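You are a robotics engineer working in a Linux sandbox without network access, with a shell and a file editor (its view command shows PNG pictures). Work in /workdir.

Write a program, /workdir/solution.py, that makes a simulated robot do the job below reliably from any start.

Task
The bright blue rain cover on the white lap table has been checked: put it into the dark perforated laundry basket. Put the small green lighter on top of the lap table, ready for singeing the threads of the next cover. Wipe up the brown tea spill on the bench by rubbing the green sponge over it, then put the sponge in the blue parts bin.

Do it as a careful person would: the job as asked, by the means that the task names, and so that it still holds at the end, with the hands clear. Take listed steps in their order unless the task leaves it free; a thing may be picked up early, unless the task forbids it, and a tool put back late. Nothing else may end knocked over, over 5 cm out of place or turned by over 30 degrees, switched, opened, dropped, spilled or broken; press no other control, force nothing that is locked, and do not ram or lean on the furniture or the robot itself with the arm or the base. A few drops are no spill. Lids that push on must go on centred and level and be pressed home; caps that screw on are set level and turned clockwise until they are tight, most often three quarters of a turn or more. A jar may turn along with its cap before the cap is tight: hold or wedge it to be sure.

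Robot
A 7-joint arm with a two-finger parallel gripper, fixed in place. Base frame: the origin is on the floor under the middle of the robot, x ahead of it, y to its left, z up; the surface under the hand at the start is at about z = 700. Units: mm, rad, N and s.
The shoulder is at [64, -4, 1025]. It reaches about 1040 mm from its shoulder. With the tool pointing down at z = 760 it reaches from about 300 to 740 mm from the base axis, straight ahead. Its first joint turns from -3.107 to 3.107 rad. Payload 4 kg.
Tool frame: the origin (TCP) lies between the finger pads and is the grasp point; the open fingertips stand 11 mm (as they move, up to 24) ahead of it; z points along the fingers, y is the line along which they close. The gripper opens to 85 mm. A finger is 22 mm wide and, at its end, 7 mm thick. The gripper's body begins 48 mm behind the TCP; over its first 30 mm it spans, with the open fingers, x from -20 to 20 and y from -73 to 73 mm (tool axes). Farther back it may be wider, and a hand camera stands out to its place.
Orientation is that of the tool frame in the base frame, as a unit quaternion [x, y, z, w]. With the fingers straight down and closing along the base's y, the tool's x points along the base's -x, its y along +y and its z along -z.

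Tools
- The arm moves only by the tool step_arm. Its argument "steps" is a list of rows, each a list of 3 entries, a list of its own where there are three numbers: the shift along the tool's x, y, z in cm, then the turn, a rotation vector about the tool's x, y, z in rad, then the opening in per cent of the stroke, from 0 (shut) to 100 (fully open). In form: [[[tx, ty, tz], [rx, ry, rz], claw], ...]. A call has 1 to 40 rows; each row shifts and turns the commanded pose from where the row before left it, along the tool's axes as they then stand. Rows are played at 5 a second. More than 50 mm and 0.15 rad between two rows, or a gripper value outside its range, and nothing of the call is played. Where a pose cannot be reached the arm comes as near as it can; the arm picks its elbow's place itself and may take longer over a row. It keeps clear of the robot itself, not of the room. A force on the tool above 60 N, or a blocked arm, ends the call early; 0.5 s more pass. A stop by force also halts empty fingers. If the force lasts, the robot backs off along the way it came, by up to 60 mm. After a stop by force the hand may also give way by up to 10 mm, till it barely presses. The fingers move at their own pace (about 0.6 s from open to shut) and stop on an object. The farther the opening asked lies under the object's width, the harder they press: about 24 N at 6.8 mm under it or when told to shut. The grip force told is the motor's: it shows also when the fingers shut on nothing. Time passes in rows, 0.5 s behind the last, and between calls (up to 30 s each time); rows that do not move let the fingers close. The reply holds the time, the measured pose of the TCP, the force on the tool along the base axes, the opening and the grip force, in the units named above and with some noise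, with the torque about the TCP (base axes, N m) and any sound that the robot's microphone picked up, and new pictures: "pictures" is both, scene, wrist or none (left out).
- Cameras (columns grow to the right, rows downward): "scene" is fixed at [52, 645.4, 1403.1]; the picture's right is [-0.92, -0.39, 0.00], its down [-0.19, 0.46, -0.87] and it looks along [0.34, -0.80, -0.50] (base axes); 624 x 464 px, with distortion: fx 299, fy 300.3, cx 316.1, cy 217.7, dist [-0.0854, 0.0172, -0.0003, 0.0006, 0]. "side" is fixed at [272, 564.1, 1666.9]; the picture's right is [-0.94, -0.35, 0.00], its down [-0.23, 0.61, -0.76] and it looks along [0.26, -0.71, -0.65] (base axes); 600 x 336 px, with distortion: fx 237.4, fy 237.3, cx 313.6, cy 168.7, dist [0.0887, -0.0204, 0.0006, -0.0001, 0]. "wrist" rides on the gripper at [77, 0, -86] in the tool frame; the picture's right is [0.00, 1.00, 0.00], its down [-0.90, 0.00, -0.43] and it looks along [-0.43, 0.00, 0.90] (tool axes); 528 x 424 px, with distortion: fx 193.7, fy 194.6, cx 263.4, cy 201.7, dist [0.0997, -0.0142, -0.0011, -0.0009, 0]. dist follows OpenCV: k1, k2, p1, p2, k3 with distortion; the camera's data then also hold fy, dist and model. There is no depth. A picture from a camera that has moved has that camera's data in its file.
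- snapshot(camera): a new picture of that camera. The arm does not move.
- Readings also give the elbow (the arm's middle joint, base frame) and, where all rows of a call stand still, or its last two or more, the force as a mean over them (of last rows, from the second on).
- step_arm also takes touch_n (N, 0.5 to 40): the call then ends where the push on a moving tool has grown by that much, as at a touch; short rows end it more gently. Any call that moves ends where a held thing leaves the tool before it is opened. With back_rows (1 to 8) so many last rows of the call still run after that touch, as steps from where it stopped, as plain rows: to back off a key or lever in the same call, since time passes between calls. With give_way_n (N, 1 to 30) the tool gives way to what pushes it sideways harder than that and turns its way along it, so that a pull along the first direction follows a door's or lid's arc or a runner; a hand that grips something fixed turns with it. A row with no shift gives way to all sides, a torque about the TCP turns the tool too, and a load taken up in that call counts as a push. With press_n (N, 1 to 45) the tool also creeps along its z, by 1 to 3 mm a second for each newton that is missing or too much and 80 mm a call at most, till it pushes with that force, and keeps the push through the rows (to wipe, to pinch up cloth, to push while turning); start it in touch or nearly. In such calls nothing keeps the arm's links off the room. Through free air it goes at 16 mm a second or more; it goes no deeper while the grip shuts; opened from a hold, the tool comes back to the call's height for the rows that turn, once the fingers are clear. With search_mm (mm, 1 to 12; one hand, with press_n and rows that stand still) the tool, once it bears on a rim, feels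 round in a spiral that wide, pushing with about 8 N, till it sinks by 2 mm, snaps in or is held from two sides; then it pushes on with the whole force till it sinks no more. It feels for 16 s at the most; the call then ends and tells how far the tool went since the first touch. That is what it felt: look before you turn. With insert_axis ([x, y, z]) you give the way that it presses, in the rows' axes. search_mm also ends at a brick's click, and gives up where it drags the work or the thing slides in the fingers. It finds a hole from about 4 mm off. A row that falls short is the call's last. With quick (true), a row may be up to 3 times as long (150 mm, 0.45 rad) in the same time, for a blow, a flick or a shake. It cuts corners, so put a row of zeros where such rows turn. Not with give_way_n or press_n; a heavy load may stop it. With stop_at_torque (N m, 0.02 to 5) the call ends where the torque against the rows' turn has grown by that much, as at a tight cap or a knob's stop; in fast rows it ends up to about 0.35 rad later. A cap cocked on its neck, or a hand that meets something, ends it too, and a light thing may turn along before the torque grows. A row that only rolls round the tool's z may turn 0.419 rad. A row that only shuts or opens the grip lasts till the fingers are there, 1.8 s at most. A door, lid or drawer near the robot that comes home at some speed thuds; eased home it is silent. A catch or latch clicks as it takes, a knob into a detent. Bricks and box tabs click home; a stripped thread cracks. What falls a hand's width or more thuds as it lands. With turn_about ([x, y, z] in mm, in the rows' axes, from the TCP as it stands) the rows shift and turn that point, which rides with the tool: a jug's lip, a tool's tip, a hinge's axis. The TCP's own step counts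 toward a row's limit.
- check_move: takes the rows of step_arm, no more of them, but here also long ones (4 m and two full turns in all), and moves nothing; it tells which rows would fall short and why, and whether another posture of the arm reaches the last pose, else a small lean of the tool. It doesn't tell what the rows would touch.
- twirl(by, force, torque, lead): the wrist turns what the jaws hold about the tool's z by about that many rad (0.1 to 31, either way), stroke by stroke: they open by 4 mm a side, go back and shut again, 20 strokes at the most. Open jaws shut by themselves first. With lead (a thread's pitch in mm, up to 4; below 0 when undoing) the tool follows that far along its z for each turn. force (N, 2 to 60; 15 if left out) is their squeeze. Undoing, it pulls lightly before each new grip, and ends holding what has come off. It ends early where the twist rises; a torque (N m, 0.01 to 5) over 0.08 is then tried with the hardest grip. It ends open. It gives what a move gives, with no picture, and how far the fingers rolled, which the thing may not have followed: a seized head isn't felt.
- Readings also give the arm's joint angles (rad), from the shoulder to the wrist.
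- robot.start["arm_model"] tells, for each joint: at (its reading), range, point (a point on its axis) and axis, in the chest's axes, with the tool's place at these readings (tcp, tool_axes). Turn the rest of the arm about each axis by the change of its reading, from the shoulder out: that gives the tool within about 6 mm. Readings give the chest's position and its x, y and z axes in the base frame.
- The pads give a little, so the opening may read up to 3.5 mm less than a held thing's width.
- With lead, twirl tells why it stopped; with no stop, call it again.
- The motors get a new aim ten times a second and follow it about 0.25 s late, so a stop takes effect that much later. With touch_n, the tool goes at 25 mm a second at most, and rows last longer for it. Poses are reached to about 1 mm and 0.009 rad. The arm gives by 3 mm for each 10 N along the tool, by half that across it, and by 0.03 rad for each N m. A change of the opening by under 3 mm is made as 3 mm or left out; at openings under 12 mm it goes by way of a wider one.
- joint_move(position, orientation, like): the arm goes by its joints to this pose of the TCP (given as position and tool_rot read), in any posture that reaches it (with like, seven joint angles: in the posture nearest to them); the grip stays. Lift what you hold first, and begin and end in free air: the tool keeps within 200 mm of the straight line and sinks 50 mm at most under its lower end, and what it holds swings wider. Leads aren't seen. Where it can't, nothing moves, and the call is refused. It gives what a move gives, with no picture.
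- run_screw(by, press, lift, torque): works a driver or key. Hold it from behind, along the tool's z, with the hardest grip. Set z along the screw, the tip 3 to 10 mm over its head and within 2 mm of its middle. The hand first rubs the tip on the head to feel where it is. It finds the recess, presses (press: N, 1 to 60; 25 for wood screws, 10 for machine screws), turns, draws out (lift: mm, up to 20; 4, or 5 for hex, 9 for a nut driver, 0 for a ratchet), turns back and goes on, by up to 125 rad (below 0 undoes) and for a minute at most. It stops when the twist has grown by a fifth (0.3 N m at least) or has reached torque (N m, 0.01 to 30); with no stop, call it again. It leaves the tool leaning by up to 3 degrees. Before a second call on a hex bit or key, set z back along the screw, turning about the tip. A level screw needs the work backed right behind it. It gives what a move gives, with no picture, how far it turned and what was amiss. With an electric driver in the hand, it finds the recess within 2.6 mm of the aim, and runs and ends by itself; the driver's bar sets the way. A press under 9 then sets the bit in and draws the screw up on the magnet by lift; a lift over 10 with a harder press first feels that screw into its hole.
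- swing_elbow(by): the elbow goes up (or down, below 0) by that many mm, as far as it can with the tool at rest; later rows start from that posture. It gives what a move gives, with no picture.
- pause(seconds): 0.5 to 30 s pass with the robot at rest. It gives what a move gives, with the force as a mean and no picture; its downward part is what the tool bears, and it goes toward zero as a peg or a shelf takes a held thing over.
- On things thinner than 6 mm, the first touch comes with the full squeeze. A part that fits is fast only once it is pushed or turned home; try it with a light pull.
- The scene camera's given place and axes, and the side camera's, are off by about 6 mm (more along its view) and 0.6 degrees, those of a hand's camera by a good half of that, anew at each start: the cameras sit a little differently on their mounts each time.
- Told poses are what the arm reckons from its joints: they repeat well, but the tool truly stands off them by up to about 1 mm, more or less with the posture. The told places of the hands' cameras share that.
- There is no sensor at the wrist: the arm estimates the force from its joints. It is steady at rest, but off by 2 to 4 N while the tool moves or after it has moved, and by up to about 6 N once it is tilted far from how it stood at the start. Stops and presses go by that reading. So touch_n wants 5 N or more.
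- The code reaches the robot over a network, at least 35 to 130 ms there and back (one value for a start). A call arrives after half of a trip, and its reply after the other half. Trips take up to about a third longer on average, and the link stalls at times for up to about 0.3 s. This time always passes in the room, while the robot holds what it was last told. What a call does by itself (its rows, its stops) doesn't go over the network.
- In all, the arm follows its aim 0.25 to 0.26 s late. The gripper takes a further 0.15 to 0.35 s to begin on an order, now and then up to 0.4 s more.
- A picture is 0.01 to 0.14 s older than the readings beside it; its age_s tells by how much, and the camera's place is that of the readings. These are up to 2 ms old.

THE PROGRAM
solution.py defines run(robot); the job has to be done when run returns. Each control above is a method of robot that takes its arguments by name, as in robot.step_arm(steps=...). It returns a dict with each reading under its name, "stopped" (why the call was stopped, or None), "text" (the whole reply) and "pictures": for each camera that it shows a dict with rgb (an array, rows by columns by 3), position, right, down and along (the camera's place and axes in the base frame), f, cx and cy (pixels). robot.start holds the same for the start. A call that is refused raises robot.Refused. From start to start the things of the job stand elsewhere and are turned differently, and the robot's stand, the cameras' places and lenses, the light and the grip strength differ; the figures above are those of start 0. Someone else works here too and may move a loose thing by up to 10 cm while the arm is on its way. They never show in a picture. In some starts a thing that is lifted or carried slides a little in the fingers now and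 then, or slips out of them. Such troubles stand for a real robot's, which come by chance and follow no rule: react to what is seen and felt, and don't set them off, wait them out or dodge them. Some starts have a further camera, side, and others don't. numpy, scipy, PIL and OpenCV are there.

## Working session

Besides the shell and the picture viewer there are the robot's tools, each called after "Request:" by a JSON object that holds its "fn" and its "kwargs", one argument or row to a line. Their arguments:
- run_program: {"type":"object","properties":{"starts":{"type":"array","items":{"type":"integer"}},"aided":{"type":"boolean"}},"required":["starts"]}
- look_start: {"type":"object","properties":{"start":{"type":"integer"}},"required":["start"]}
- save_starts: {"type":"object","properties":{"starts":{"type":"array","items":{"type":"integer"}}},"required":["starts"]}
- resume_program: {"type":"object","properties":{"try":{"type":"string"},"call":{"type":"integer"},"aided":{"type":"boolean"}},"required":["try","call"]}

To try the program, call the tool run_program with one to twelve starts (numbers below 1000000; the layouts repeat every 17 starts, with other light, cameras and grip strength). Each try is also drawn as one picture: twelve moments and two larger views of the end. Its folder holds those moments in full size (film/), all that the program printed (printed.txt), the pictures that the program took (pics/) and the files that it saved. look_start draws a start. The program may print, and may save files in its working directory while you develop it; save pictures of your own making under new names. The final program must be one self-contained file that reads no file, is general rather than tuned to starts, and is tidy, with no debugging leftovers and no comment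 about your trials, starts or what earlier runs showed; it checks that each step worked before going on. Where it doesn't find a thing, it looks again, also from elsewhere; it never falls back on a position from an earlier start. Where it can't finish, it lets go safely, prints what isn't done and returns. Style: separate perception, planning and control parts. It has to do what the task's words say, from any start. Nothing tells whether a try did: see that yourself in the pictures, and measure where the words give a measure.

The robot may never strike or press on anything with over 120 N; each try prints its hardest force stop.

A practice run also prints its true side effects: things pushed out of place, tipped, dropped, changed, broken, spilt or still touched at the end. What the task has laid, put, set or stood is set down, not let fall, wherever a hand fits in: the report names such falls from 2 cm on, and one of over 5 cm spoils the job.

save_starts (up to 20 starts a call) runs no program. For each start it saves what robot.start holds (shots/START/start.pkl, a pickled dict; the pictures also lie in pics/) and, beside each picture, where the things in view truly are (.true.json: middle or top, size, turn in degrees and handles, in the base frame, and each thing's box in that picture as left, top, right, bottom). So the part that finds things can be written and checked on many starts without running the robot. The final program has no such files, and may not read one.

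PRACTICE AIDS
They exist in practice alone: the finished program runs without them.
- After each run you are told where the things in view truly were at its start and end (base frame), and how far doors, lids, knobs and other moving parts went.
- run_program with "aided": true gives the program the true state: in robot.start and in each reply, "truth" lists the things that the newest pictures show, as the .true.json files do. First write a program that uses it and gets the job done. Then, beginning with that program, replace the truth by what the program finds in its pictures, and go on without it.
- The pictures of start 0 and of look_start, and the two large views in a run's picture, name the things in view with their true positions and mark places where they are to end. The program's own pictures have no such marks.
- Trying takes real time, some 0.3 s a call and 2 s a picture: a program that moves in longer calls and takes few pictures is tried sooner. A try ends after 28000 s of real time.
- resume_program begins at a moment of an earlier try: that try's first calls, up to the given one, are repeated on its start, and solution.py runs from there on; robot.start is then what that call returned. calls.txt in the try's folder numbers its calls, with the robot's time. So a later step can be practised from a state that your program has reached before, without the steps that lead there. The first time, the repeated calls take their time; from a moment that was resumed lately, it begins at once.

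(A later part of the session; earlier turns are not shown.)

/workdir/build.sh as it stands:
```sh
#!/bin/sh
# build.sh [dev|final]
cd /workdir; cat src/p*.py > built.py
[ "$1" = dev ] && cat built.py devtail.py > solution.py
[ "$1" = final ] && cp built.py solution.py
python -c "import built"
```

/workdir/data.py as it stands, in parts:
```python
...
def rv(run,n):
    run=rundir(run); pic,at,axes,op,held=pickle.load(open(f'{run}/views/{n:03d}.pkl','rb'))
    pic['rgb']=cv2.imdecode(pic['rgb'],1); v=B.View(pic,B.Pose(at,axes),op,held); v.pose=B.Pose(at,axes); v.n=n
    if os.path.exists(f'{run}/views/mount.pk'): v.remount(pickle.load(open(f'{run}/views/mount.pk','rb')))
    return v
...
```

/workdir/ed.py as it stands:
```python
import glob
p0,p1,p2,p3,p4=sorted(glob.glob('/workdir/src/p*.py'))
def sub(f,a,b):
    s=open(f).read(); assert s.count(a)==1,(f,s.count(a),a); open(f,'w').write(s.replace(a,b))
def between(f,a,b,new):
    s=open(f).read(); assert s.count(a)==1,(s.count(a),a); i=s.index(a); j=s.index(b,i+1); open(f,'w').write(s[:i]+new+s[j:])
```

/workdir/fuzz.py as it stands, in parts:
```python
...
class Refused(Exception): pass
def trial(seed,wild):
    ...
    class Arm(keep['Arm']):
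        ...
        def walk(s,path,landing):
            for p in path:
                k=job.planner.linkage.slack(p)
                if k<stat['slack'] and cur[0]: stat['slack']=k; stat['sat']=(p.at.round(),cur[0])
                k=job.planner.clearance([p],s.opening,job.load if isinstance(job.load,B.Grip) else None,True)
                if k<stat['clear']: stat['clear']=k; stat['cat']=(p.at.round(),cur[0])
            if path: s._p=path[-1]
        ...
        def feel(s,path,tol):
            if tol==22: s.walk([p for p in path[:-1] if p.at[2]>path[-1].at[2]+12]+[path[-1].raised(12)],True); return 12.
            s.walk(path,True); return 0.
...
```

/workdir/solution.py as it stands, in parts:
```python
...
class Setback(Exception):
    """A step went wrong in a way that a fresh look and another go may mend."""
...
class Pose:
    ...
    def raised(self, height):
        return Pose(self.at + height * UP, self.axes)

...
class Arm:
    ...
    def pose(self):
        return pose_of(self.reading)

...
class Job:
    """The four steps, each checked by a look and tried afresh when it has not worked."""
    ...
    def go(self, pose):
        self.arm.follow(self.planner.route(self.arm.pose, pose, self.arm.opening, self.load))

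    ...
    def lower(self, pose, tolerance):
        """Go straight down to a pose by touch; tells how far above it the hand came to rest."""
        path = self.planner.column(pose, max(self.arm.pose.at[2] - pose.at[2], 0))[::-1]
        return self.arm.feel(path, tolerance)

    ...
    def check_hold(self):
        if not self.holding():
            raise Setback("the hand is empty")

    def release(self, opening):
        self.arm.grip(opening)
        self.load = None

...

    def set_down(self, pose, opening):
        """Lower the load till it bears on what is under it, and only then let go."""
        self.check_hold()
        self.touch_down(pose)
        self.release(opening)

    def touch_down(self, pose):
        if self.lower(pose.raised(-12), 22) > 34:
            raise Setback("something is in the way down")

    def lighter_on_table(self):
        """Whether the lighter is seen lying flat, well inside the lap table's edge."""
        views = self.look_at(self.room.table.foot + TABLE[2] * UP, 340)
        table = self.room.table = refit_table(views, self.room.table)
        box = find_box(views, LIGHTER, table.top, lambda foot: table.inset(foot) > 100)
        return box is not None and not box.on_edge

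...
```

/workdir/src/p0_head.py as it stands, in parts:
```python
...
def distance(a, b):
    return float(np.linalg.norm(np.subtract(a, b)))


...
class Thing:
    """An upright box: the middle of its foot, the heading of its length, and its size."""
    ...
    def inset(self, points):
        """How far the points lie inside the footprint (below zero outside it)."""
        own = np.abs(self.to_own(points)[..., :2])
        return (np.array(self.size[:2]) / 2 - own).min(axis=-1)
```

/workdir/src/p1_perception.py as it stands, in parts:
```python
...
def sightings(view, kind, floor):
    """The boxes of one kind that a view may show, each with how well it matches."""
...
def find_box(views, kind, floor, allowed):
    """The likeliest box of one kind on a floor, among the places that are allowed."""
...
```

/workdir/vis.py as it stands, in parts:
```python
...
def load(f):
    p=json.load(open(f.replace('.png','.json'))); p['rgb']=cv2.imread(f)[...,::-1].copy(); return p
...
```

Request:
{"fn": "resume_program", "kwargs": {
  "try": "018_start82",
  "call": 65,
  "aided": true
}}

```text
start 82: the program ran to its end; ended at 212 s after 48 calls; force stops 0; side effects: lighter tipped; picture: runs/029_start82/film.png
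truly, at the start (base frame, mm): bright blue rain cover middle [844.0, 183.0, 960.0], its own corners (two of the hem, then the upper outer ends) [[759.0, 269.0, 967.0], [753.0, 132.0, 959.0], [904.0, 30.0, 971.0], [949.0, 297.0, 959.0]], the middle of its top edge [933.0, 167.0, 953.0], 90% lying open; laundry basket middle [770.0, -515.0, 874.0], turned -90.0 degrees; thread lighter middle [324.0, 89.0, 706.0], turned 161.0 degrees; lap table top top [780.0, 80.0, 950.0], turned -90.0 degrees; scouring sponge middle [330.0, -230.0, 713.0]; parts bin middle [311.0, -425.0, 762.0], turned 112.0 degrees
truly, at the end (base frame, mm): bright blue rain cover middle [715.0, -499.0, 776.0], its own corners (two of the hem, then the upper outer ends) [[691.0, -466.0, 737.0], [643.0, -483.0, 805.0], [721.0, -488.0, 744.0], [814.0, -492.0, 743.0]], the middle of its top edge [759.0, -572.0, 781.0], 40% lying open; laundry basket middle [770.0, -515.0, 874.0], turned -90.0 degrees; thread lighter middle [795.0, 94.0, 956.0], turned 36.0 degrees; lap table top top [780.0, 80.0, 950.0], turned -90.0 degrees; scouring sponge middle [330.0, -230.0, 713.0]; parts bin middle [311.0, -425.0, 762.0], turned 112.0 degrees; bottle cap middle [508.0, -308.0, 891.0], turned 110.0 degrees
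truly, parts that move: left folding leg turns from 0 (shut) to 96 (open) degrees: -0 at the start, -0 to -0 on the way, -0 at the end; right folding leg turns from 0 (shut) to 96 (open) degrees: -0 at the start, -0 to -0 on the way, -0 at the end
Could not put the lighter on the lap table at try 1: stopped in row 4: the held thing left the tool
The job is done.
```

```bash
cd /workdir && for r in runs/027* runs/028* runs/029*; do echo $r; grep -v "joint_move\|snapshot" $r/log.txt | cut -c1-130 | grep -A9 "onto_table"; grep PRINT $r/log.txt; done
```

```text
runs/027_start93
  onto_table -> P([798.2 175.4 984.9] z[ 0.38  0.57 -0.73] x[ 0.92 -0.32  0.23]) (0.5s)
#25 step_arm 28 {} t150.3 [797.5, 175.7, 1026.0] F[-1.9, -1.0, -1.7] w12.0/25.2 q[-0.13  0.86 -0.33  0.92 -0.43  0.96 -0.1 ] 
#26 step_arm 4 {'touch_n': 6.0} t152.9 [798.5, 175.6, 987.5] F[-2.4, 0.4, -0.1] w12.0/25.5 q[-0.15  0.89 -0.35  0.98 -0.44  0.89 -
#27 step_arm 3 {} t154.6 [798.4, 175.4, 987.2] F[-1.9, 0.3, -2.0] w24.1/0.0 q[-0.14  0.89 -0.34  0.97 -0.44  0.9  -0.06] ['mean fo
#28 step_arm 2 {} t155.6 [790.1, 163.0, 1003.2] F[-1.2, 1.3, -1.5] w24.1/0.1 q[-0.17  0.86 -0.35  0.99 -0.44  0.92 -0.05] 
#29 step_arm 2 {} t156.5 [789.7, 162.4, 1052.8] F[-0.7, -0.5, -1.3] w24.1/0.1 q[-0.15  0.83 -0.32  0.88 -0.42  1.04 -0.13] 
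#30 step_arm 7 {} t158.6 [700.9, 122.0, 1176.4] F[-1.2, -0.4, -2.6] w24.1/0.1 q[ 0.12  0.63 -0.13  0.61  0.06  1.54  0.05] 
#32 step_arm 4 {} t160.1 [675.1, 218.1, 1175.2] F[-1.7, -0.5, -1.4] w24.1/0.1 q[ 0.32  0.64 -0.11  0.61  0.12  1.55 -0.12] 
  refit_table -> T([806.3 201.4 700. ] yaw 90 w400.0 m0.90) (0.1s)
  find_box -> T([803.  188.8 950. ] yaw 173 w24.0 m0.92) (0.1s)
PRINT The job is done.
runs/028_start93
  onto_table -> P([805.8 174.2 985.5] z[ 0.22  0.67 -0.71] x[ 0.96 -0.    0.3 ]) (0.5s)
#26 step_arm 13 {} t225.2 [806.5, 173.4, 1026.8] F[-1.0, -0.6, -1.0] w12.0/26.2 q[-0.15  1.09 -0.51  0.48 -0.29  1.34  0.11] 
#27 step_arm 4 {'touch_n': 6.0} t227.9 [806.0, 174.5, 987.3] F[-2.7, 0.7, 0.7] w12.0/25.6 q[-0.18  1.09 -0.51  0.61 -0.3   1.23  0
#28 step_arm 3 {} t229.4 [806.0, 174.4, 986.8] F[-1.7, 0.8, -0.1] w24.1/0.1 q[-0.18  1.1  -0.51  0.59 -0.3   1.24  0.16] ['mean fo
#29 step_arm 2 {} t230.4 [801.3, 159.0, 1003.5] F[-0.9, 0.5, -1.3] w24.1/0.0 q[-0.2   1.07 -0.51  0.59 -0.3   1.28  0.16] 
#30 step_arm 2 {} t231.5 [800.3, 160.3, 1052.3] F[-0.7, -0.4, -1.9] w24.1/0.1 q[-0.16  1.07 -0.5   0.43 -0.3   1.41  0.09] 
#31 step_arm 8 {} t233.7 [700.0, 121.1, 1175.3] F[-1.1, 0.4, -3.3] w24.1/0.0 q[ 0.1   0.64 -0.22  0.62  0.13  1.54  0.03] 
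#33 step_arm 4 {} t235.2 [673.2, 218.8, 1176.6] F[-1.6, -1.1, -0.3] w24.1/0.1 q[ 0.3   0.65 -0.2   0.59  0.18  1.57 -0.14] 
  refit_table -> T([804.7 201.7 700. ] yaw 90 w400.0 m0.90) (0.1s)
  find_box -> T([807.1 191.3 950. ] yaw 15 w24.0 m0.95) (0.1s)
PRINT The job is done.
runs/029_start82
  onto_table -> P([785.2 120.3 985. ] z[ 0.57 -0.38 -0.73] x[0.73 0.65 0.23]) (0.6s)
#25 step_arm 29 {} t171.9 [785.4, 120.7, 1024.8] F[0.9, -0.7, -0.2] w12.0/39.5 q[0.57 0.78 0.37 1.05 0.42 0.92 0.09] 
#26 step_arm 4 {'touch_n': 6.0} t174.0 [785.5, 120.8, 983.5] F[-0.3, -1.0, -0.9] w0.0/32.3 q[0.58 0.82 0.38 1.12 0.44 0.83 0.04] [
PRINT Could not put the lighter on the lap table at try 1: stopped in row 4: the held thing left the tool
#27 step_arm 2 {} t174.9 [785.5, 120.2, 1013.4] F[1.3, -1.6, 1.3] w0.0/32.3 q[0.57 0.79 0.37 1.07 0.43 0.9  0.08] 
#28 step_arm 6 {} t176.8 [785.2, 120.1, 1174.6] F[2.4, 0.1, -1.0] w0.0/31.8 q[0.49 0.78 0.31 0.56 0.36 1.35 0.33] 
#30 step_arm 3 {} t183.3 [299.9, 310.4, 1179.8] F[1.9, -0.5, 1.6] w85.3/0.1 q[ 1.09  0.13  0.1   1.3   0.12  1.63 -0.99] ['mean fo
  find_table -> T([814.  100.3 700. ] yaw 90 w400.0 m0.89) (0.2s)
  find_basket -> T([ 772.3 -521.6  700. ] yaw 180 w422.0 m0.96) (0.2s)
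  find_bin -> T([ 313.3 -425.9  700. ] yaw 383 w150.0 m0.97) (0.5s)
PRINT Could not put the lighter on the lap table at try 1: stopped in row 4: the held thing left the tool
PRINT The job is done.
```

```bash
cd /workdir && python - <<'E'
from ed import *
between(p4,'''    def set_down(self, pose, opening):''','''    def lighter_on_table(self):''','''    def set_down(self, pose, opening):
        """Lower the load till it bears on what is under it, and only then let go."""
        self.check_hold()
        self.touch_down(pose)
        self.release(opening)

    def touch_down(self, pose):
        """Feel for the floor; a thing held by its edge would be levered out, and only just reaches it."""
        depth = -2 if self.load.thing.on_edge else 12
        if self.lower(pose.raised(-depth), depth + 10) > depth + 22:
            raise Setback("something is in the way down")

''')
sub('/workdir/fuzz.py',"if tol==22:","if tol==8: s.walk(path,True); return 0.\n            if tol==22:")
E
./build.sh dev; cat resume_tail.py >> solution.py; cat >> solution.py <<'E'
Job.wipe_spill = Job.bin_sponge = lambda s, a: None
E
tail -3 runs/026_start82/calls.txt runs/026_start93/calls.txt
```

```text
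tail: option used in invalid context -- 3
```

Request:
{"fn": "resume_program", "kwargs": {
  "try": "018_start82",
  "call": 65,
  "aided": true
}}

```text
start 82: the program ran to its end; ended at 185 s after 34 calls; force stops 0; side effects: lighter tipped; picture: runs/030_start82/film.png
truly, at the start (base frame, mm): bright blue rain cover middle [844.0, 183.0, 960.0], its own corners (two of the hem, then the upper outer ends) [[759.0, 269.0, 967.0], [753.0, 132.0, 959.0], [904.0, 30.0, 971.0], [949.0, 297.0, 959.0]], the middle of its top edge [933.0, 167.0, 953.0], 90% lying open; laundry basket middle [770.0, -515.0, 874.0], turned -90.0 degrees; thread lighter middle [324.0, 89.0, 706.0], turned 161.0 degrees; lap table top top [780.0, 80.0, 950.0], turned -90.0 degrees; scouring sponge middle [330.0, -230.0, 713.0]; parts bin middle [311.0, -425.0, 762.0], turned 112.0 degrees
truly, at the end (base frame, mm): bright blue rain cover middle [715.0, -499.0, 776.0], its own corners (two of the hem, then the upper outer ends) [[691.0, -466.0, 737.0], [643.0, -483.0, 805.0], [721.0, -488.0, 744.0], [814.0, -492.0, 743.0]], the middle of its top edge [759.0, -572.0, 781.0], 40% lying open; laundry basket middle [770.0, -515.0, 874.0], turned -90.0 degrees; thread lighter middle [785.0, 109.0, 956.0], turned 32.0 degrees; lap table top top [780.0, 80.0, 950.0], turned -90.0 degrees; scouring sponge middle [330.0, -230.0, 713.0]; parts bin middle [311.0, -425.0, 762.0], turned 112.0 degrees; bottle cap middle [508.0, -308.0, 891.0], turned 110.0 degrees
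truly, parts that move: left folding leg turns from 0 (shut) to 96 (open) degrees: -0 at the start, -0 to -0 on the way, -0 at the end; right folding leg turns from 0 (shut) to 96 (open) degrees: -0 at the start, -0 to -0 on the way, -0 at the end
The job is done.
```

Request:
{"fn": "resume_program", "kwargs": {
  "try": "026_start93",
  "call": 14,
  "aided": true
}}

```text
start 93: the program ran to its end; ended at 97 s after 36 calls; force stops 0; side effects: none; picture: runs/031_start93/film.png
truly, at the start (base frame, mm): bright blue rain cover middle [844.0, 283.0, 960.0], its own corners (two of the hem, then the upper outer ends) [[759.0, 369.0, 967.0], [753.0, 232.0, 959.0], [904.0, 130.0, 971.0], [949.0, 397.0, 959.0]], the middle of its top edge [933.0, 267.0, 953.0], 90% lying open; laundry basket middle [770.0, -415.0, 874.0], turned -90.0 degrees; thread lighter middle [201.0, 403.0, 706.0], turned -105.0 degrees; lap table top top [780.0, 180.0, 950.0], turned -90.0 degrees; scouring sponge middle [330.0, -130.0, 713.0]; parts bin middle [278.0, -324.0, 762.0], turned 60.0 degrees; bottle cap middle [508.0, -208.0, 891.0], turned 110.0 degrees
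truly, at the end (base frame, mm): bright blue rain cover middle [844.0, 282.0, 959.0], its own corners (two of the hem, then the upper outer ends) [[760.0, 368.0, 967.0], [751.0, 231.0, 955.0], [904.0, 130.0, 970.0], [949.0, 397.0, 959.0]], the middle of its top edge [933.0, 267.0, 953.0], 91% lying open; laundry basket middle [770.0, -415.0, 874.0], turned -90.0 degrees; thread lighter middle [808.0, 185.0, 958.0], turned 171.0 degrees; lap table top top [780.0, 180.0, 950.0], turned -90.0 degrees; scouring sponge middle [330.0, -130.0, 713.0]; parts bin middle [278.0, -324.0, 762.0], turned 60.0 degrees; bottle cap middle [508.0, -208.0, 891.0], turned 110.0 degrees
truly, parts that move: right folding leg turns from 0 (shut) to 96 (open) degrees: -0 at the start, -0 to -0 on the way, -0 at the end; left folding leg turns from 0 (shut) to 96 (open) degrees: -0 at the start, -0 to -0 on the way, -0 at the end
The job is done.
```

Request:
{"fn": "resume_program", "kwargs": {
  "try": "026_start82",
  "call": 16,
  "aided": true
}}

```text
start 82: the program ran to its end; ended at 95 s after 36 calls; force stops 0; side effects: none; picture: runs/032_start82/film.png
truly, at the start (base frame, mm): bright blue rain cover middle [844.0, 183.0, 960.0], its own corners (two of the hem, then the upper outer ends) [[759.0, 269.0, 967.0], [753.0, 132.0, 959.0], [904.0, 30.0, 971.0], [949.0, 297.0, 959.0]], the middle of its top edge [933.0, 167.0, 953.0], 90% lying open; laundry basket middle [770.0, -515.0, 874.0], turned -90.0 degrees; thread lighter middle [324.0, 89.0, 706.0], turned 161.0 degrees; lap table top top [780.0, 80.0, 950.0], turned -90.0 degrees; scouring sponge middle [330.0, -230.0, 713.0]; parts bin middle [311.0, -425.0, 762.0], turned 112.0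 degrees
truly, at the end (base frame, mm): bright blue rain cover middle [844.0, 183.0, 959.0], its own corners (two of the hem, then the upper outer ends) [[759.0, 269.0, 967.0], [752.0, 131.0, 957.0], [902.0, 30.0, 971.0], [949.0, 297.0, 959.0]], the middle of its top edge [933.0, 167.0, 953.0], 91% lying open; laundry basket middle [770.0, -515.0, 874.0], turned -90.0 degrees; thread lighter middle [796.0, 115.0, 961.0], turned -148.0 degrees; lap table top top [780.0, 80.0, 950.0], turned -90.0 degrees; scouring sponge middle [330.0, -230.0, 713.0]; parts bin middle [311.0, -425.0, 762.0], turned 112.0 degrees; bottle cap middle [508.0, -308.0, 891.0], turned 110.0 degrees
truly, parts that move: left folding leg turns from 0 (shut) to 96 (open) degrees: -0 at the start, -0 to -0 on the way, -0 at the end; right folding leg turns from 0 (shut) to 96 (open) degrees: -0 at the start, -0 to -0 on the way, -0 at the end
The job is done.
```

```bash
cd /workdir && for r in runs/030* runs/031* runs/032*; do echo $r; grep -v "joint_move\|snapshot" $r/log.txt | cut -c1-130 | grep -A5 "onto_table"; grep PRINT $r/log.txt; done
```

```text
runs/030_start82
  onto_table -> P([785.2 120.4 985.5] z[ 0.57 -0.37 -0.73] x[0.72 0.65 0.23]) (0.7s)
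#25 step_arm 29 {} t172.6 [784.7, 121.5, 1024.3] F[0.3, -0.4, -0.9] w12.0/39.9 q[0.57 0.78 0.36 1.06 0.44 0.92 0.08] 
#26 step_arm 2 {'touch_n': 6.0} t174.6 [785.3, 120.1, 987.2] F[0.5, -0.8, -0.6] w12.0/39.6 q[0.57 0.81 0.36 1.13 0.45 0.83 0.03] 
#27 step_arm 3 {} t176.2 [785.3, 120.1, 987.3] F[0.5, -0.8, -0.5] w23.9/0.1 q[0.57 0.81 0.36 1.13 0.45 0.83 0.03] ['mean force: [0
#28 step_arm 2 {} t177.1 [771.8, 128.4, 1004.2] F[-0.1, 0.5, -0.9] w23.9/0.1 q[0.6  0.77 0.37 1.14 0.46 0.86 0.02] 
#29 step_arm 2 {} t178.1 [772.6, 128.0, 1053.4] F[1.5, -1.4, 1.3] w23.9/0.0 q[0.58 0.74 0.34 1.04 0.44 0.97 0.1 ] 
PRINT The job is done.
runs/031_start93
  onto_table -> P([798.1 174.3 985.9] z[ 0.37  0.57 -0.73] x[ 0.92 -0.31  0.22]) (0.5s)
#27 step_arm 31 {} t83.8 [795.6, 173.7, 1028.0] F[-1.2, -0.3, -0.4] w12.0/25.6 q[-0.22  0.9  -0.59  0.91 -0.16  0.95 -0.24] 
#28 step_arm 4 {'touch_n': 6.0} t86.0 [798.2, 173.6, 988.4] F[-1.9, -0.3, 0.6] w12.0/26.0 q[-0.24  0.94 -0.6   0.96 -0.16  0.87 -0
#29 step_arm 3 {} t87.3 [798.1, 174.2, 986.8] F[-2.4, -0.4, -3.0] w24.1/0.1 q[-0.24  0.94 -0.59  0.96 -0.16  0.87 -0.19] ['mean fo
#30 step_arm 2 {} t88.2 [790.0, 161.6, 1002.9] F[-1.9, 0.5, -3.9] w24.1/0.1 q[-0.28  0.91 -0.63  0.98 -0.14  0.9  -0.21] 
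#31 step_arm 2 {} t89.2 [790.2, 162.3, 1052.9] F[-1.6, -0.2, -0.9] w24.1/0.1 q[-0.25  0.88 -0.62  0.86 -0.14  1.02 -0.26] 
PRINT The job is done.
runs/032_start82
  onto_table -> P([784.2 121.3 985. ] z[ 0.57 -0.37 -0.73] x[0.72 0.65 0.23]) (0.5s)
#27 step_arm 27 {} t82.2 [785.6, 121.9, 1022.1] F[0.9, 0.3, -0.1] w12.0/39.5 q[ 0.36  0.78 -0.09  1.03  0.81  1.03 -0.1 ] 
#28 step_arm 2 {'touch_n': 6.0} t84.1 [783.5, 121.6, 987.5] F[1.6, -0.4, 1.0] w12.0/40.2 q[ 0.37  0.8  -0.07  1.12  0.83  0.95 -0.
#29 step_arm 3 {} t85.7 [783.5, 121.5, 987.4] F[1.7, -0.5, 0.3] w23.9/0.0 q[ 0.37  0.8  -0.07  1.12  0.83  0.95 -0.17] ['mean forc
#30 step_arm 2 {} t86.6 [771.3, 129.6, 1002.8] F[-0.4, -1.4, 0.8] w23.9/0.0 q[ 0.39  0.76 -0.07  1.13  0.83  0.97 -0.17] 
#31 step_arm 2 {} t87.6 [771.3, 128.7, 1052.9] F[1.2, -1.3, -1.1] w23.9/0.0 q[ 0.38  0.73 -0.1   1.03  0.78  1.08 -0.06] 
PRINT The job is done.
```

```bash
cd /workdir && ./build.sh dev && cat > t30.py <<'E'
from data import *
res=[]
for run in sorted(glob.glob('runs/01[1248]_start*')+glob.glob('runs/02[345]_start*')):
    L=open(run+'/log.txt').read().split('\n'); snaps=[]
    for i,l in enumerate(L):
        m=re.match(r'#(\d+) snapshot',l)
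        if m: snaps.append(int(m.group(1)))
        if 'refit_table' in l:
            f=[float(x) for x in re.search(r'T\(\[(.*?)\]',l).group(1).split()]
            T=B.Thing(np.array(f),np.pi/2,B.TABLE); vs=[rv(run,n) for n in snaps[-2:]]
            was=[x for x in L[i+1:i+3] if 'green_within ->' in x][0].split()[2]
            b=B.find_box(vs,B.LIGHTER,950,lambda p:T.inset(p)>100)
            o=[x.match for v in vs for x in B.sightings(v,B.LIGHTER,950) if T.inset(x.foot)>0 and (b is None or B.distance(x.foot,b.foot)>40)]
            res.append((was,None if b is None else b.size[1],0 if b is None else b.match,max(o+[0])))
            if not(was=='True' and b is not None and b.size[1]==24 and b.match>0.8) or max(o+[0])>0.45: print(run,snaps[-2:],res[-1])
print(len(res))
E
python t30.py
```

```text
runs/011_start43 [66, 68] ('False', None, 0, 0)
runs/011_start45 [66, 68] ('False', None, 0, 0)
runs/012_start60 [68, 70] ('False', None, 0, 0)
runs/012_start60 [100, 102] ('False', None, 0, np.float64(0.2970679012345679))
runs/012_start60 [119, 121] ('False', None, 0, np.float64(0.3115120274914089))
runs/012_start60 [138, 140] ('False', None, 0, np.float64(0.31135999999999997))
runs/012_start60 [157, 159] ('False', None, 0, np.float64(0.2905228758169935))
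runs/018_start82 [80, 82] ('False', None, 0, 0)
runs/018_start82 [98, 100] ('True', 12.0, np.float64(0.7891959798994975), 0)
runs/023_start82 [39, 41] ('True', 12.0, np.float64(0.7334254143646409), 0)
runs/023_start82 [59, 61] ('True', 12.0, np.float64(0.7959375000000001), 0)
runs/023_start82 [68, 70] ('True', 12.0, np.float64(0.7854545454545454), 0)
runs/023_start82 [88, 90] ('True', 12.0, np.float64(0.7901785714285714), 0)
runs/025_start90 [67, 69] ('False', None, 0, 0)
runs/025_start93 [66, 68] ('False', None, 0, 0)
runs/025_start93 [93, 95] ('True', 12.0, np.float64(0.6140529531568227), 0)
75
```

```bash
cd /workdir && cat build.sh && ./build.sh dev && wc -l src/*.py solution.py && ls runs | tail -5
```

```text
#!/bin/sh
# build.sh [dev|final]
cd /workdir; cat src/p*.py > built.py
[ "$1" = dev ] && cat built.py devtail.py > solution.py
[ "$1" = final ] && cp built.py solution.py
python -c "import built"
   137 src/p0_head.py
   580 src/p1_perception.py
   446 src/p2_planning.py
   101 src/p3_control.py
   385 src/p4_job.py
  1729 solution.py
  3378 total
028_start93
029_start82
030_start82
031_start93
032_start82
```

```bash
cd /workdir && cat src/p0_head.py && cat src/p4_job.py
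```

```text
"""Stow the rain cover, lay the lighter on the lap table, wipe the spill, bin the sponge.

Four parts: perception (pictures -> places of things), planning (places -> hand poses and
paths), control (poses -> calls to the robot) and the job, which ties them together.
Lengths are in mm, angles in rad, and everything is in the robot's base frame.
"""
import itertools
from contextlib import suppress
from dataclasses import dataclass, replace
from functools import cached_property

import cv2
import numpy as np
from scipy.ndimage import binary_fill_holes
from scipy.optimize import least_squares, minimize
from scipy.spatial.transform import Rotation

BENCH = 700.0
UP = np.array([0.0, 0.0, 1.0])

# Length, width and height of the things of the job.
TABLE = (600.0, 400.0, 250.0)
BASKET = (442.0, 422.0, 344.0)
BASKET_FOOT = (308.0, 283.0)
BIN = (235.0, 150.0, 125.0)
BOTTLE = (66.0, 66.0, 195.0)
LIGHTER_HEAD = 13.0
OVERHANG = 130.0        # how far under the lap table's top the hand may go


@dataclass(frozen=True)
class Look:
    """One way in which a small thing can lie, and how it then appears from above."""
    colour: str
    size: tuple
    painted: float      # the upper share of its height that has the colour
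    hue: tuple          # in degrees
    rim: float          # the pixels all round it that lose the colour
    likelihood: float = 1.0


@dataclass(frozen=True)
class Kind:
    """A small thing: how to know it and how to hold it."""
    name: str
    looks: tuple
    doubtful: float     # the match below which a blob is not taken for it
    black_head: bool
    opening: float      # the fingers' opening on the way down to it
    squeeze: float      # the opening to ask for, as a share of its width
    bite: float         # how far below its top the fingertips reach in a grip
    lean: float         # the lean of the hand that suits its later use
    skews: tuple = ()   # angles off square from which the closing fingers turn it straight


LIGHTER = Kind("lighter", (Look("leaf_green", (68.0, 24.0, 12.0), 1.0, (103, 120), 0.75),
                           Look("leaf_green", (68.0, 12.0, 24.0), 1.0, (103, 120), 0.75, 0.9)),
               doubtful=0.5, black_head=True, opening=56.0, squeeze=0.0, bite=9.0, lean=0.3,
               skews=(-0.5, -0.25, 0.25, 0.5))
SPONGE = Kind("sponge", (Look("leaf_green", (70.0, 47.0, 26.0), 0.35, (120, 140), 0.0),
                         Look("bin_blue", (70.0, 47.0, 26.0), 0.7, (190, 240), 0.0, 0.85)),
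              doubtful=0.62, black_head=False, opening=71.0, squeeze=0.56, bite=17.0, lean=0.0)


class Setback(Exception):
    """A step went wrong in a way that a fresh look and another go may mend."""


def heading(angle):
    return np.array([np.cos(angle), np.sin(angle), 0.0])


def turn(axis, angle):
    return Rotation.from_rotvec(np.asarray(axis, float) * angle).as_matrix()


def distance(a, b):
    return float(np.linalg.norm(np.subtract(a, b)))


def wrap(angle, period=2 * np.pi):
    return (angle + period / 2) % period - period / 2


def fingertip_reach(opening):
    """How far the fingertips stand ahead of the TCP at this opening."""
    return float(np.interp(opening, [0, 24, 45, 65, 85], [24.0, 23.5, 21.5, 17.5, 11.0]))


@dataclass
class Pose:
    """The place of the TCP, and the tool's axes as columns."""
    at: np.ndarray
    axes: np.ndarray

    def to_base(self, points):
        return np.asarray(points, float) @ self.axes.T + self.at

    def raised(self, height):
        return Pose(self.at + height * UP, self.axes)

    def turn_to(self, other):
        """The rotation vector, in this pose's axes, that leads to the other's axes."""
        return Rotation.from_matrix(self.axes.T @ other.axes).as_rotvec()


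def pose_of(reading):
    return Pose(np.array(reading["position"], float), Rotation.from_quat(reading["tool_rot"]).as_matrix())


@dataclass
class Thing:
    """An upright box: the middle of its foot, the heading of its length, and its size."""
    foot: np.ndarray
    yaw: float
    size: tuple
    match: float = 1.0

    @property
    def top(self):
        return self.foot[2] + self.size[2]

    @property
    def on_edge(self):
        return self.size[2] > self.size[1]

    def to_base(self, points):
        return np.asarray(points, float) @ turn(UP, self.yaw).T + self.foot

    def to_own(self, points):
        return (np.asarray(points, float) - self.foot) @ turn(UP, self.yaw)

    def inset(self, points):
        """How far the points lie inside the footprint (below zero outside it)."""
        own = np.abs(self.to_own(points)[..., :2])
        return (np.array(self.size[:2]) / 2 - own).min(axis=-1)



# ======================================================================================
# The job
# ======================================================================================

class Job:
    """The four steps, each checked by a look and tried afresh when it has not worked."""

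    TRIES = 6
    WIPE_FORCE = 6.0
    PINCH_OPENING = 60.0

    def __init__(self, robot):
        self.arm, self.planner = Arm(robot), Planner(robot.start)
        self.room = self.planner.room
        # A picture with nothing usable in it can end in any of the last three.
        self.troubles = (Setback, robot.Refused, ValueError, IndexError, cv2.error)
        self.mount = np.zeros(6)
        self.overview = []
        self.load = None
        self.spill_place = None
        self.spill = None

    def run(self):
        steps = {"put the rain cover into the laundry basket": self.stow_cover,
                 "put the lighter on the lap table": self.lay_lighter,
                 "wipe up the tea spill": self.wipe_spill,
                 "put the sponge in the parts bin": self.bin_sponge}
        mapped = self.persist("look round", self.look_round)
        undone = [name for name, step in steps.items() if not (mapped and self.persist(name, step))]
        self.withdraw()
        print("Not done: " + "; ".join(undone) if undone else "The job is done.")

    def persist(self, name, step):
        for attempt in range(self.TRIES):
            try:
                if attempt and step != self.look_round:
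                    self.recover(attempt)
                step(attempt)
                return True
            except self.troubles as trouble:
                print(f"Could not {name} at try {attempt + 1}: {trouble}")
        self.let_go()
        return False

    # ---- Moving and looking

    def go(self, pose):
        self.arm.follow(self.planner.route(self.arm.pose, pose, self.arm.opening, self.load))

    def rise(self, height):
        if height > 0:
            self.arm.follow(self.planner.column(self.arm.pose, height)[1:])

    def lower(self, pose, tolerance):
        """Go straight down to a pose by touch; tells how far above it the hand came to rest."""
        path = self.planner.column(pose, max(self.arm.pose.at[2] - pose.at[2], 0))[::-1]
        return self.arm.feel(path, tolerance)

    def look(self):
        held = self.load.thing.size[0] if isinstance(self.load, Grip) else 50.0 * bool(self.load)
        view = View(self.arm.picture(), self.arm.pose, self.arm.opening, held)
        view.remount(self.mount)
        if isinstance(self.load, Dangle):
            view.overlook(view.bright_blue)
        return view

    def look_from(self, poses):
        views = []
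        for pose in poses:
            self.go(pose)
            views.append(self.look())
        return views

    def look_at(self, target, span, aside=50):
        """Two views of a place from so far off, beginning on the side where the hand is."""
        poses = self.planner.vantages(target, span, aside, self.arm.opening, self.load)
        return self.look_from(sorted(poses, key=lambda pose: distance(pose.at, self.arm.pose.at)))

    def swing_to(self, pose):
        """Go to a high pose by the joints, which keeps the elbow up all the way."""
        with suppress(Setback):
            self.rise(Planner.SURVEY_HEIGHT - 5 - self.arm.pose.at[2])
        if self.arm.pose.at[2] < Planner.SURVEY_HEIGHT - 60:
            raise Setback("the hand is too low to swing round")
        self.arm.reposture(pose, self.planner.linkage.posture(pose)[0])

    def untwist(self):
        if self.arm.twisted:
            self.swing_to(self.planner.neutral())

    def survey(self, attempt):
        """Views of the whole bench."""
        views = []
        for pose in self.planner.survey(again=attempt % 2):
            self.swing_to(pose)
            if self.arm.asked < Arm.STROKE - 3:
                self.arm.grip(Arm.STROKE)
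            views.append(self.look())
        return views

    def look_round(self, attempt):
        """Learn how the hand camera is mounted, and map the room."""
        views = self.survey(attempt)
        self.mount = mount_error(views)
        for view in views:
            view.remount(self.mount)
        self.map_room(views)
        if attempt < 2 and not (self.room.table and self.room.basket and self.room.bin):
            raise Setback("the lap table, the basket or the bin is not in sight")

    def map_room(self, views):
        room = self.room
        room.table = find_table(views) or room.table
        room.basket = find_basket(views) or room.basket
        room.bin = find_bin(views) or room.bin
        room.bottle = find_bottle(views, room.open_bench) or room.bottle
        spill = find_spill(views, room.open_bench)
        self.spill_place = self.spill_place if spill is None else spill.mean(axis=0)
        self.overview = views

    def needed(self, thing, name):
        if thing is None:
            raise Setback(f"the {name} is not in sight")
        return thing

    # ---- Holding, recovering and letting go

    def holding(self):
        """Whether the load is felt, or, if it is too soft to be felt for sure, seen."""
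        return self.arm.squeezing or (bool(self.load.soft_colours) and between_fingers(
            self.look(), self.arm.pose, self.load.soft_colours))

    def check_hold(self):
        if not self.holding():
            raise Setback("the hand is empty")

    def release(self, opening):
        self.arm.grip(opening)
        self.load = None

    def recover(self, attempt):
        """Get clear; unless the hand still has its load, look at everything again."""
        with suppress(Setback):
            self.rise(max(BENCH + 180 - self.arm.pose.at[2], 30))
        if self.load and not self.holding():
            self.load = None
        if self.load:
            self.untwist()
        else:
            self.map_room(self.survey(attempt))

    def let_go(self):
        """Set down what the hand holds where it was taken from, or else where the hand is."""
        if not self.load:
            return
        home, opening = self.load.pose, self.arm.opening + 30
        with suppress(*self.troubles):
            self.go(self.planner.hover(home, self.load.length if isinstance(self.load, Dangle) else 60))
        with suppress(*self.troubles):
            here = self.arm.pose
            self.lower(here.raised(BENCH + 15 - here.at[2]), 0)
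        with suppress(*self.troubles):
            self.release(opening)
            self.rise(80)
        self.load = None

    def withdraw(self):
        with suppress(*self.troubles):
            self.go(self.planner.neutral())

    # ---- The cover

    def cover_in_basket(self, views):
        basket = self.room.basket
        inside = locate_cover(views, lambda at: basket.inset(at) > 30 and BENCH < at[2] < basket.top - 40)
        return inside is not None and not cover_on_rim(views, basket)

    def find_cover(self):
        """The cover and the places it may be at: on the lap table, or where it has fallen."""
        table = self.needed(self.room.table, "lap table")
        cloth = find_cloth(self.overview, grid_round(table.foot, 400, table.top + 15, 5), self.room.over_table)
        if cloth and cloth.depth.max() > 22:
            return cloth, self.room.over_table

        def within_reach(points):
            return self.planner.linkage.radius(points) < 950

        rough = locate_cover(self.overview, lambda at: within_reach(at) and at[2] > BENCH - 20)
        views = self.look_at(self.needed(rough, "cover"), 360)
        near = self.needed(locate_cover(views, lambda at: distance(at, rough) < 150), "cover")
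        level = BENCH + 15 if near[2] < BENCH + 80 else near[2] - 15
        return self.needed(find_cloth(views, grid_round(near, 220, level, 4), within_reach), "cover"), within_reach

    def take_cover(self, attempt):
        cloth, allowed = self.find_cover()
        self.arm.grip(self.PINCH_OPENING)
        for _ in range(4):
            grid = grid_round(cloth.middle, 300, cloth.middle[2], 4)
            cloth = self.needed(find_cloth(self.look_at(cloth.middle, 320, 40), grid, allowed), "cover")
            pinch = self.planner.pinch(cloth, self.PINCH_OPENING, attempt)
            self.go(self.planner.hover(pinch, 70))
            if cloth_is_there(self.look(), cloth):
                self.lower(pinch, 14)
                if cloth_is_there(self.look(), cloth):
                    break
                self.rise(70)
        else:
            raise Setback("the cover does not stay in one place")
        self.rise(3)
        self.arm.grip(0)
        self.load = Dangle(pinch, np.linalg.norm(cloth.points - pinch.at, axis=1).max() + 25)
        self.rise(self.load.length + 30)
        self.check_hold()

    def stow_cover(self, attempt):
        basket = self.needed(self.room.basket, "basket")
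        if attempt and not self.load and self.cover_in_basket(self.look_into_basket()):
            return
        if not self.load:
            self.take_cover(attempt)
        for _ in range(3):
            drop = self.planner.into_basket(self.PINCH_OPENING)
            self.go(self.planner.hover(drop, basket.top + self.load.length + 35 - drop.at[2]))
            self.check_hold()
            seen = self.needed(find_basket([self.look()]), "basket")
            if distance(seen.foot, basket.foot) < 25:
                break
            basket = self.room.basket = seen
        way_in = self.planner.column(drop, self.arm.pose.at[2] - drop.at[2])[::-1]
        self.arm.follow([pose for pose in way_in if pose.at[2] > basket.top + 30], 20)
        if self.lower(drop, 10) > 70:
            raise Setback("something is in the way into the basket")
        self.release(self.PINCH_OPENING)
        self.rise(basket.top + 80 - self.arm.pose.at[2])
        if not self.cover_in_basket(self.look_into_basket()):
            raise Setback("the cover is not seen inside the basket")

    def look_into_basket(self):
        basket = self.room.basket
        return self.look_at(basket.foot + 0.4 * basket.size[2] * UP, 460, 60)

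    # ---- The lighter and the sponge

    def find(self, kind):
        """Where the overview has a small thing: on the bench, or else on the lap table."""
        box = find_box(self.overview, kind, BENCH, self.room.open_bench)
        if not box and self.room.table:
            box = find_box(self.overview, kind, self.room.table.top, self.room.over_table)
        return self.needed(box, kind.name)

    def find_again(self, kind, box):
        """Where a small thing is now: as seen from here or, if that leaves doubt, from farther off."""
        def near(foot):
            return distance(foot, box.foot) < 160

        seen = find_box([self.look()], kind, box.foot[2], near)
        if not seen or distance(seen.foot, box.foot) > 25:
            seen = find_box(self.look_at(box.foot, 320), kind, box.foot[2], near)
        return self.needed(seen, kind.name)

    def take(self, kind, box):
        """Close in on a small thing, looking again on the way, then grip and lift it."""
        self.arm.grip(kind.opening)
        height = 140
        for _ in range(8):
            grasp = self.planner.grasp(box, kind, self.arm.pose)
            self.go(self.planner.hover(grasp, height))
            seen = self.find_again(kind, box)
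            drift = distance(seen.foot, box.foot) + 30 * abs(wrap(seen.yaw - box.yaw, np.pi))
            box = seen
            if height < 140 and drift < 6:
                grasp = self.planner.grasp(box, kind, self.arm.pose)
                self.go(grasp.raised(box.size[2] + 15))
                if self.lower(grasp, 3) < 4 and box_is_there(self.look(), box, kind):
                    break
                self.rise(50)
            height = 55 if drift < 40 else 140
        else:
            raise Setback(f"the {kind.name} does not stay in one place")
        self.arm.grip(kind.squeeze * box.size[1])
        square = np.arctan2(-grasp.axes[0, 1], grasp.axes[1, 1])
        self.load = Grip(self.arm.pose, replace(box, yaw=square), kind, self.arm.opening)
        if not self.holding() or self.arm.opening > box.size[1] + 14:
            self.release(kind.opening)
            raise Setback(f"the fingers did not close on the {kind.name}")
        self.rise(45)
        self.check_hold()

    def set_down(self, pose, opening):
        """Lower the load till it bears on what is under it, and only then let go."""
        self.check_hold()
        self.touch_down(pose)
        self.release(opening)

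    def touch_down(self, pose):
        """Feel for the floor; a thing held by its edge would be levered out, and only just reaches it."""
        depth = -2 if self.load.thing.on_edge else 12
        if self.lower(pose.raised(-depth), depth + 10) > depth + 22:
            raise Setback("something is in the way down")

    def lighter_on_table(self):
        """Whether the lighter is seen lying flat, well inside the lap table's edge."""
        views = self.look_at(self.room.table.foot + TABLE[2] * UP, 340)
        table = self.room.table = refit_table(views, self.room.table)
        box = find_box(views, LIGHTER, table.top, lambda foot: table.inset(foot) > 100)
        return box is not None and not box.on_edge

    def lay_lighter(self, attempt):
        self.needed(self.room.table, "lap table")
        if attempt and not self.load and self.lighter_on_table():
            return
        if not self.load:
            self.take(LIGHTER, self.find(LIGHTER))
        opening = self.load.opening + (12 if self.load.thing.on_edge else 24)
        place = self.planner.onto_table(self.load, opening)
        self.go(self.planner.hover(place, 40))
        self.set_down(place, opening)
        self.arm.draw_back(22)
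        self.rise(50)
        if not self.lighter_on_table():
            raise Setback("the lighter is not seen lying flat on the middle of the lap table")

    def take_sponge(self):
        box = self.find(SPONGE)
        self.untwist()
        if self.room.bin:
            self.look_at_bin()
        self.take(SPONGE, box)

    def look_at_bin(self):
        """Map the bin and the bottle beside it afresh; gives the bin if it was seen."""
        room = self.room
        views = self.look_at(room.bin.foot + 60 * UP, 400, 130 if self.load else 60)
        seen = find_bin(views, room.bin)
        room.bin = seen or room.bin
        room.bottle = if_moved(room.bottle, find_bottle(views, room.open_bench))
        return seen

    def wipe_spill(self, attempt):
        place = self.needed(self.spill_place, "spill")
        if not self.load:
            self.take_sponge()
        if self.spill is None:
            views = self.look_at(place, 280)
            self.spill = self.needed(find_spill(views, lambda at: distance(at, place) < 40), "spill")
        path = self.planner.wipe(self.load, self.spill, attempt)
        self.go(self.planner.hover(path[0], 25))
        self.check_hold()
        force = max(self.arm.push + self.WIPE_FORCE, 3.0)
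        self.touch_down(path[0])
        self.arm.rub(path[1:], force)
        self.rise(30)
        left, share_seen = spill_left(self.look_at(self.spill.mean(axis=0), 220), self.spill)
        if len(left) > 12:
            self.spill = np.vstack([self.spill, left])
            raise Setback("some tea is left")
        if share_seen < 0.9:
            raise Setback("the wiped place is not in sight")

    def sponge_in_bin(self):
        parts_bin = self.room.bin
        return green_within(self.look_at(parts_bin.foot, 380, 25), parts_bin, BENCH + 25)

    def bin_sponge(self, attempt):
        self.needed(self.room.bin, "parts bin")
        if attempt and not self.load and self.sponge_in_bin():
            return
        if not self.load:
            self.take_sponge()
        opening = self.load.thing.size[1] + 10
        self.needed(self.look_at_bin(), "parts bin")
        place = self.planner.into_bin(self.load, opening)
        self.go(self.planner.hover(place, BIN[2] + 25))
        if bin_has_moved(self.look(), self.room.bin):
            raise Setback("the parts bin has been moved")
        self.set_down(place, opening)
        self.rise(BIN[2] + 40)
        if not self.sponge_in_bin():
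            raise Setback("the sponge is not seen in the parts bin")


def run(robot):
    Job(robot).run()
```

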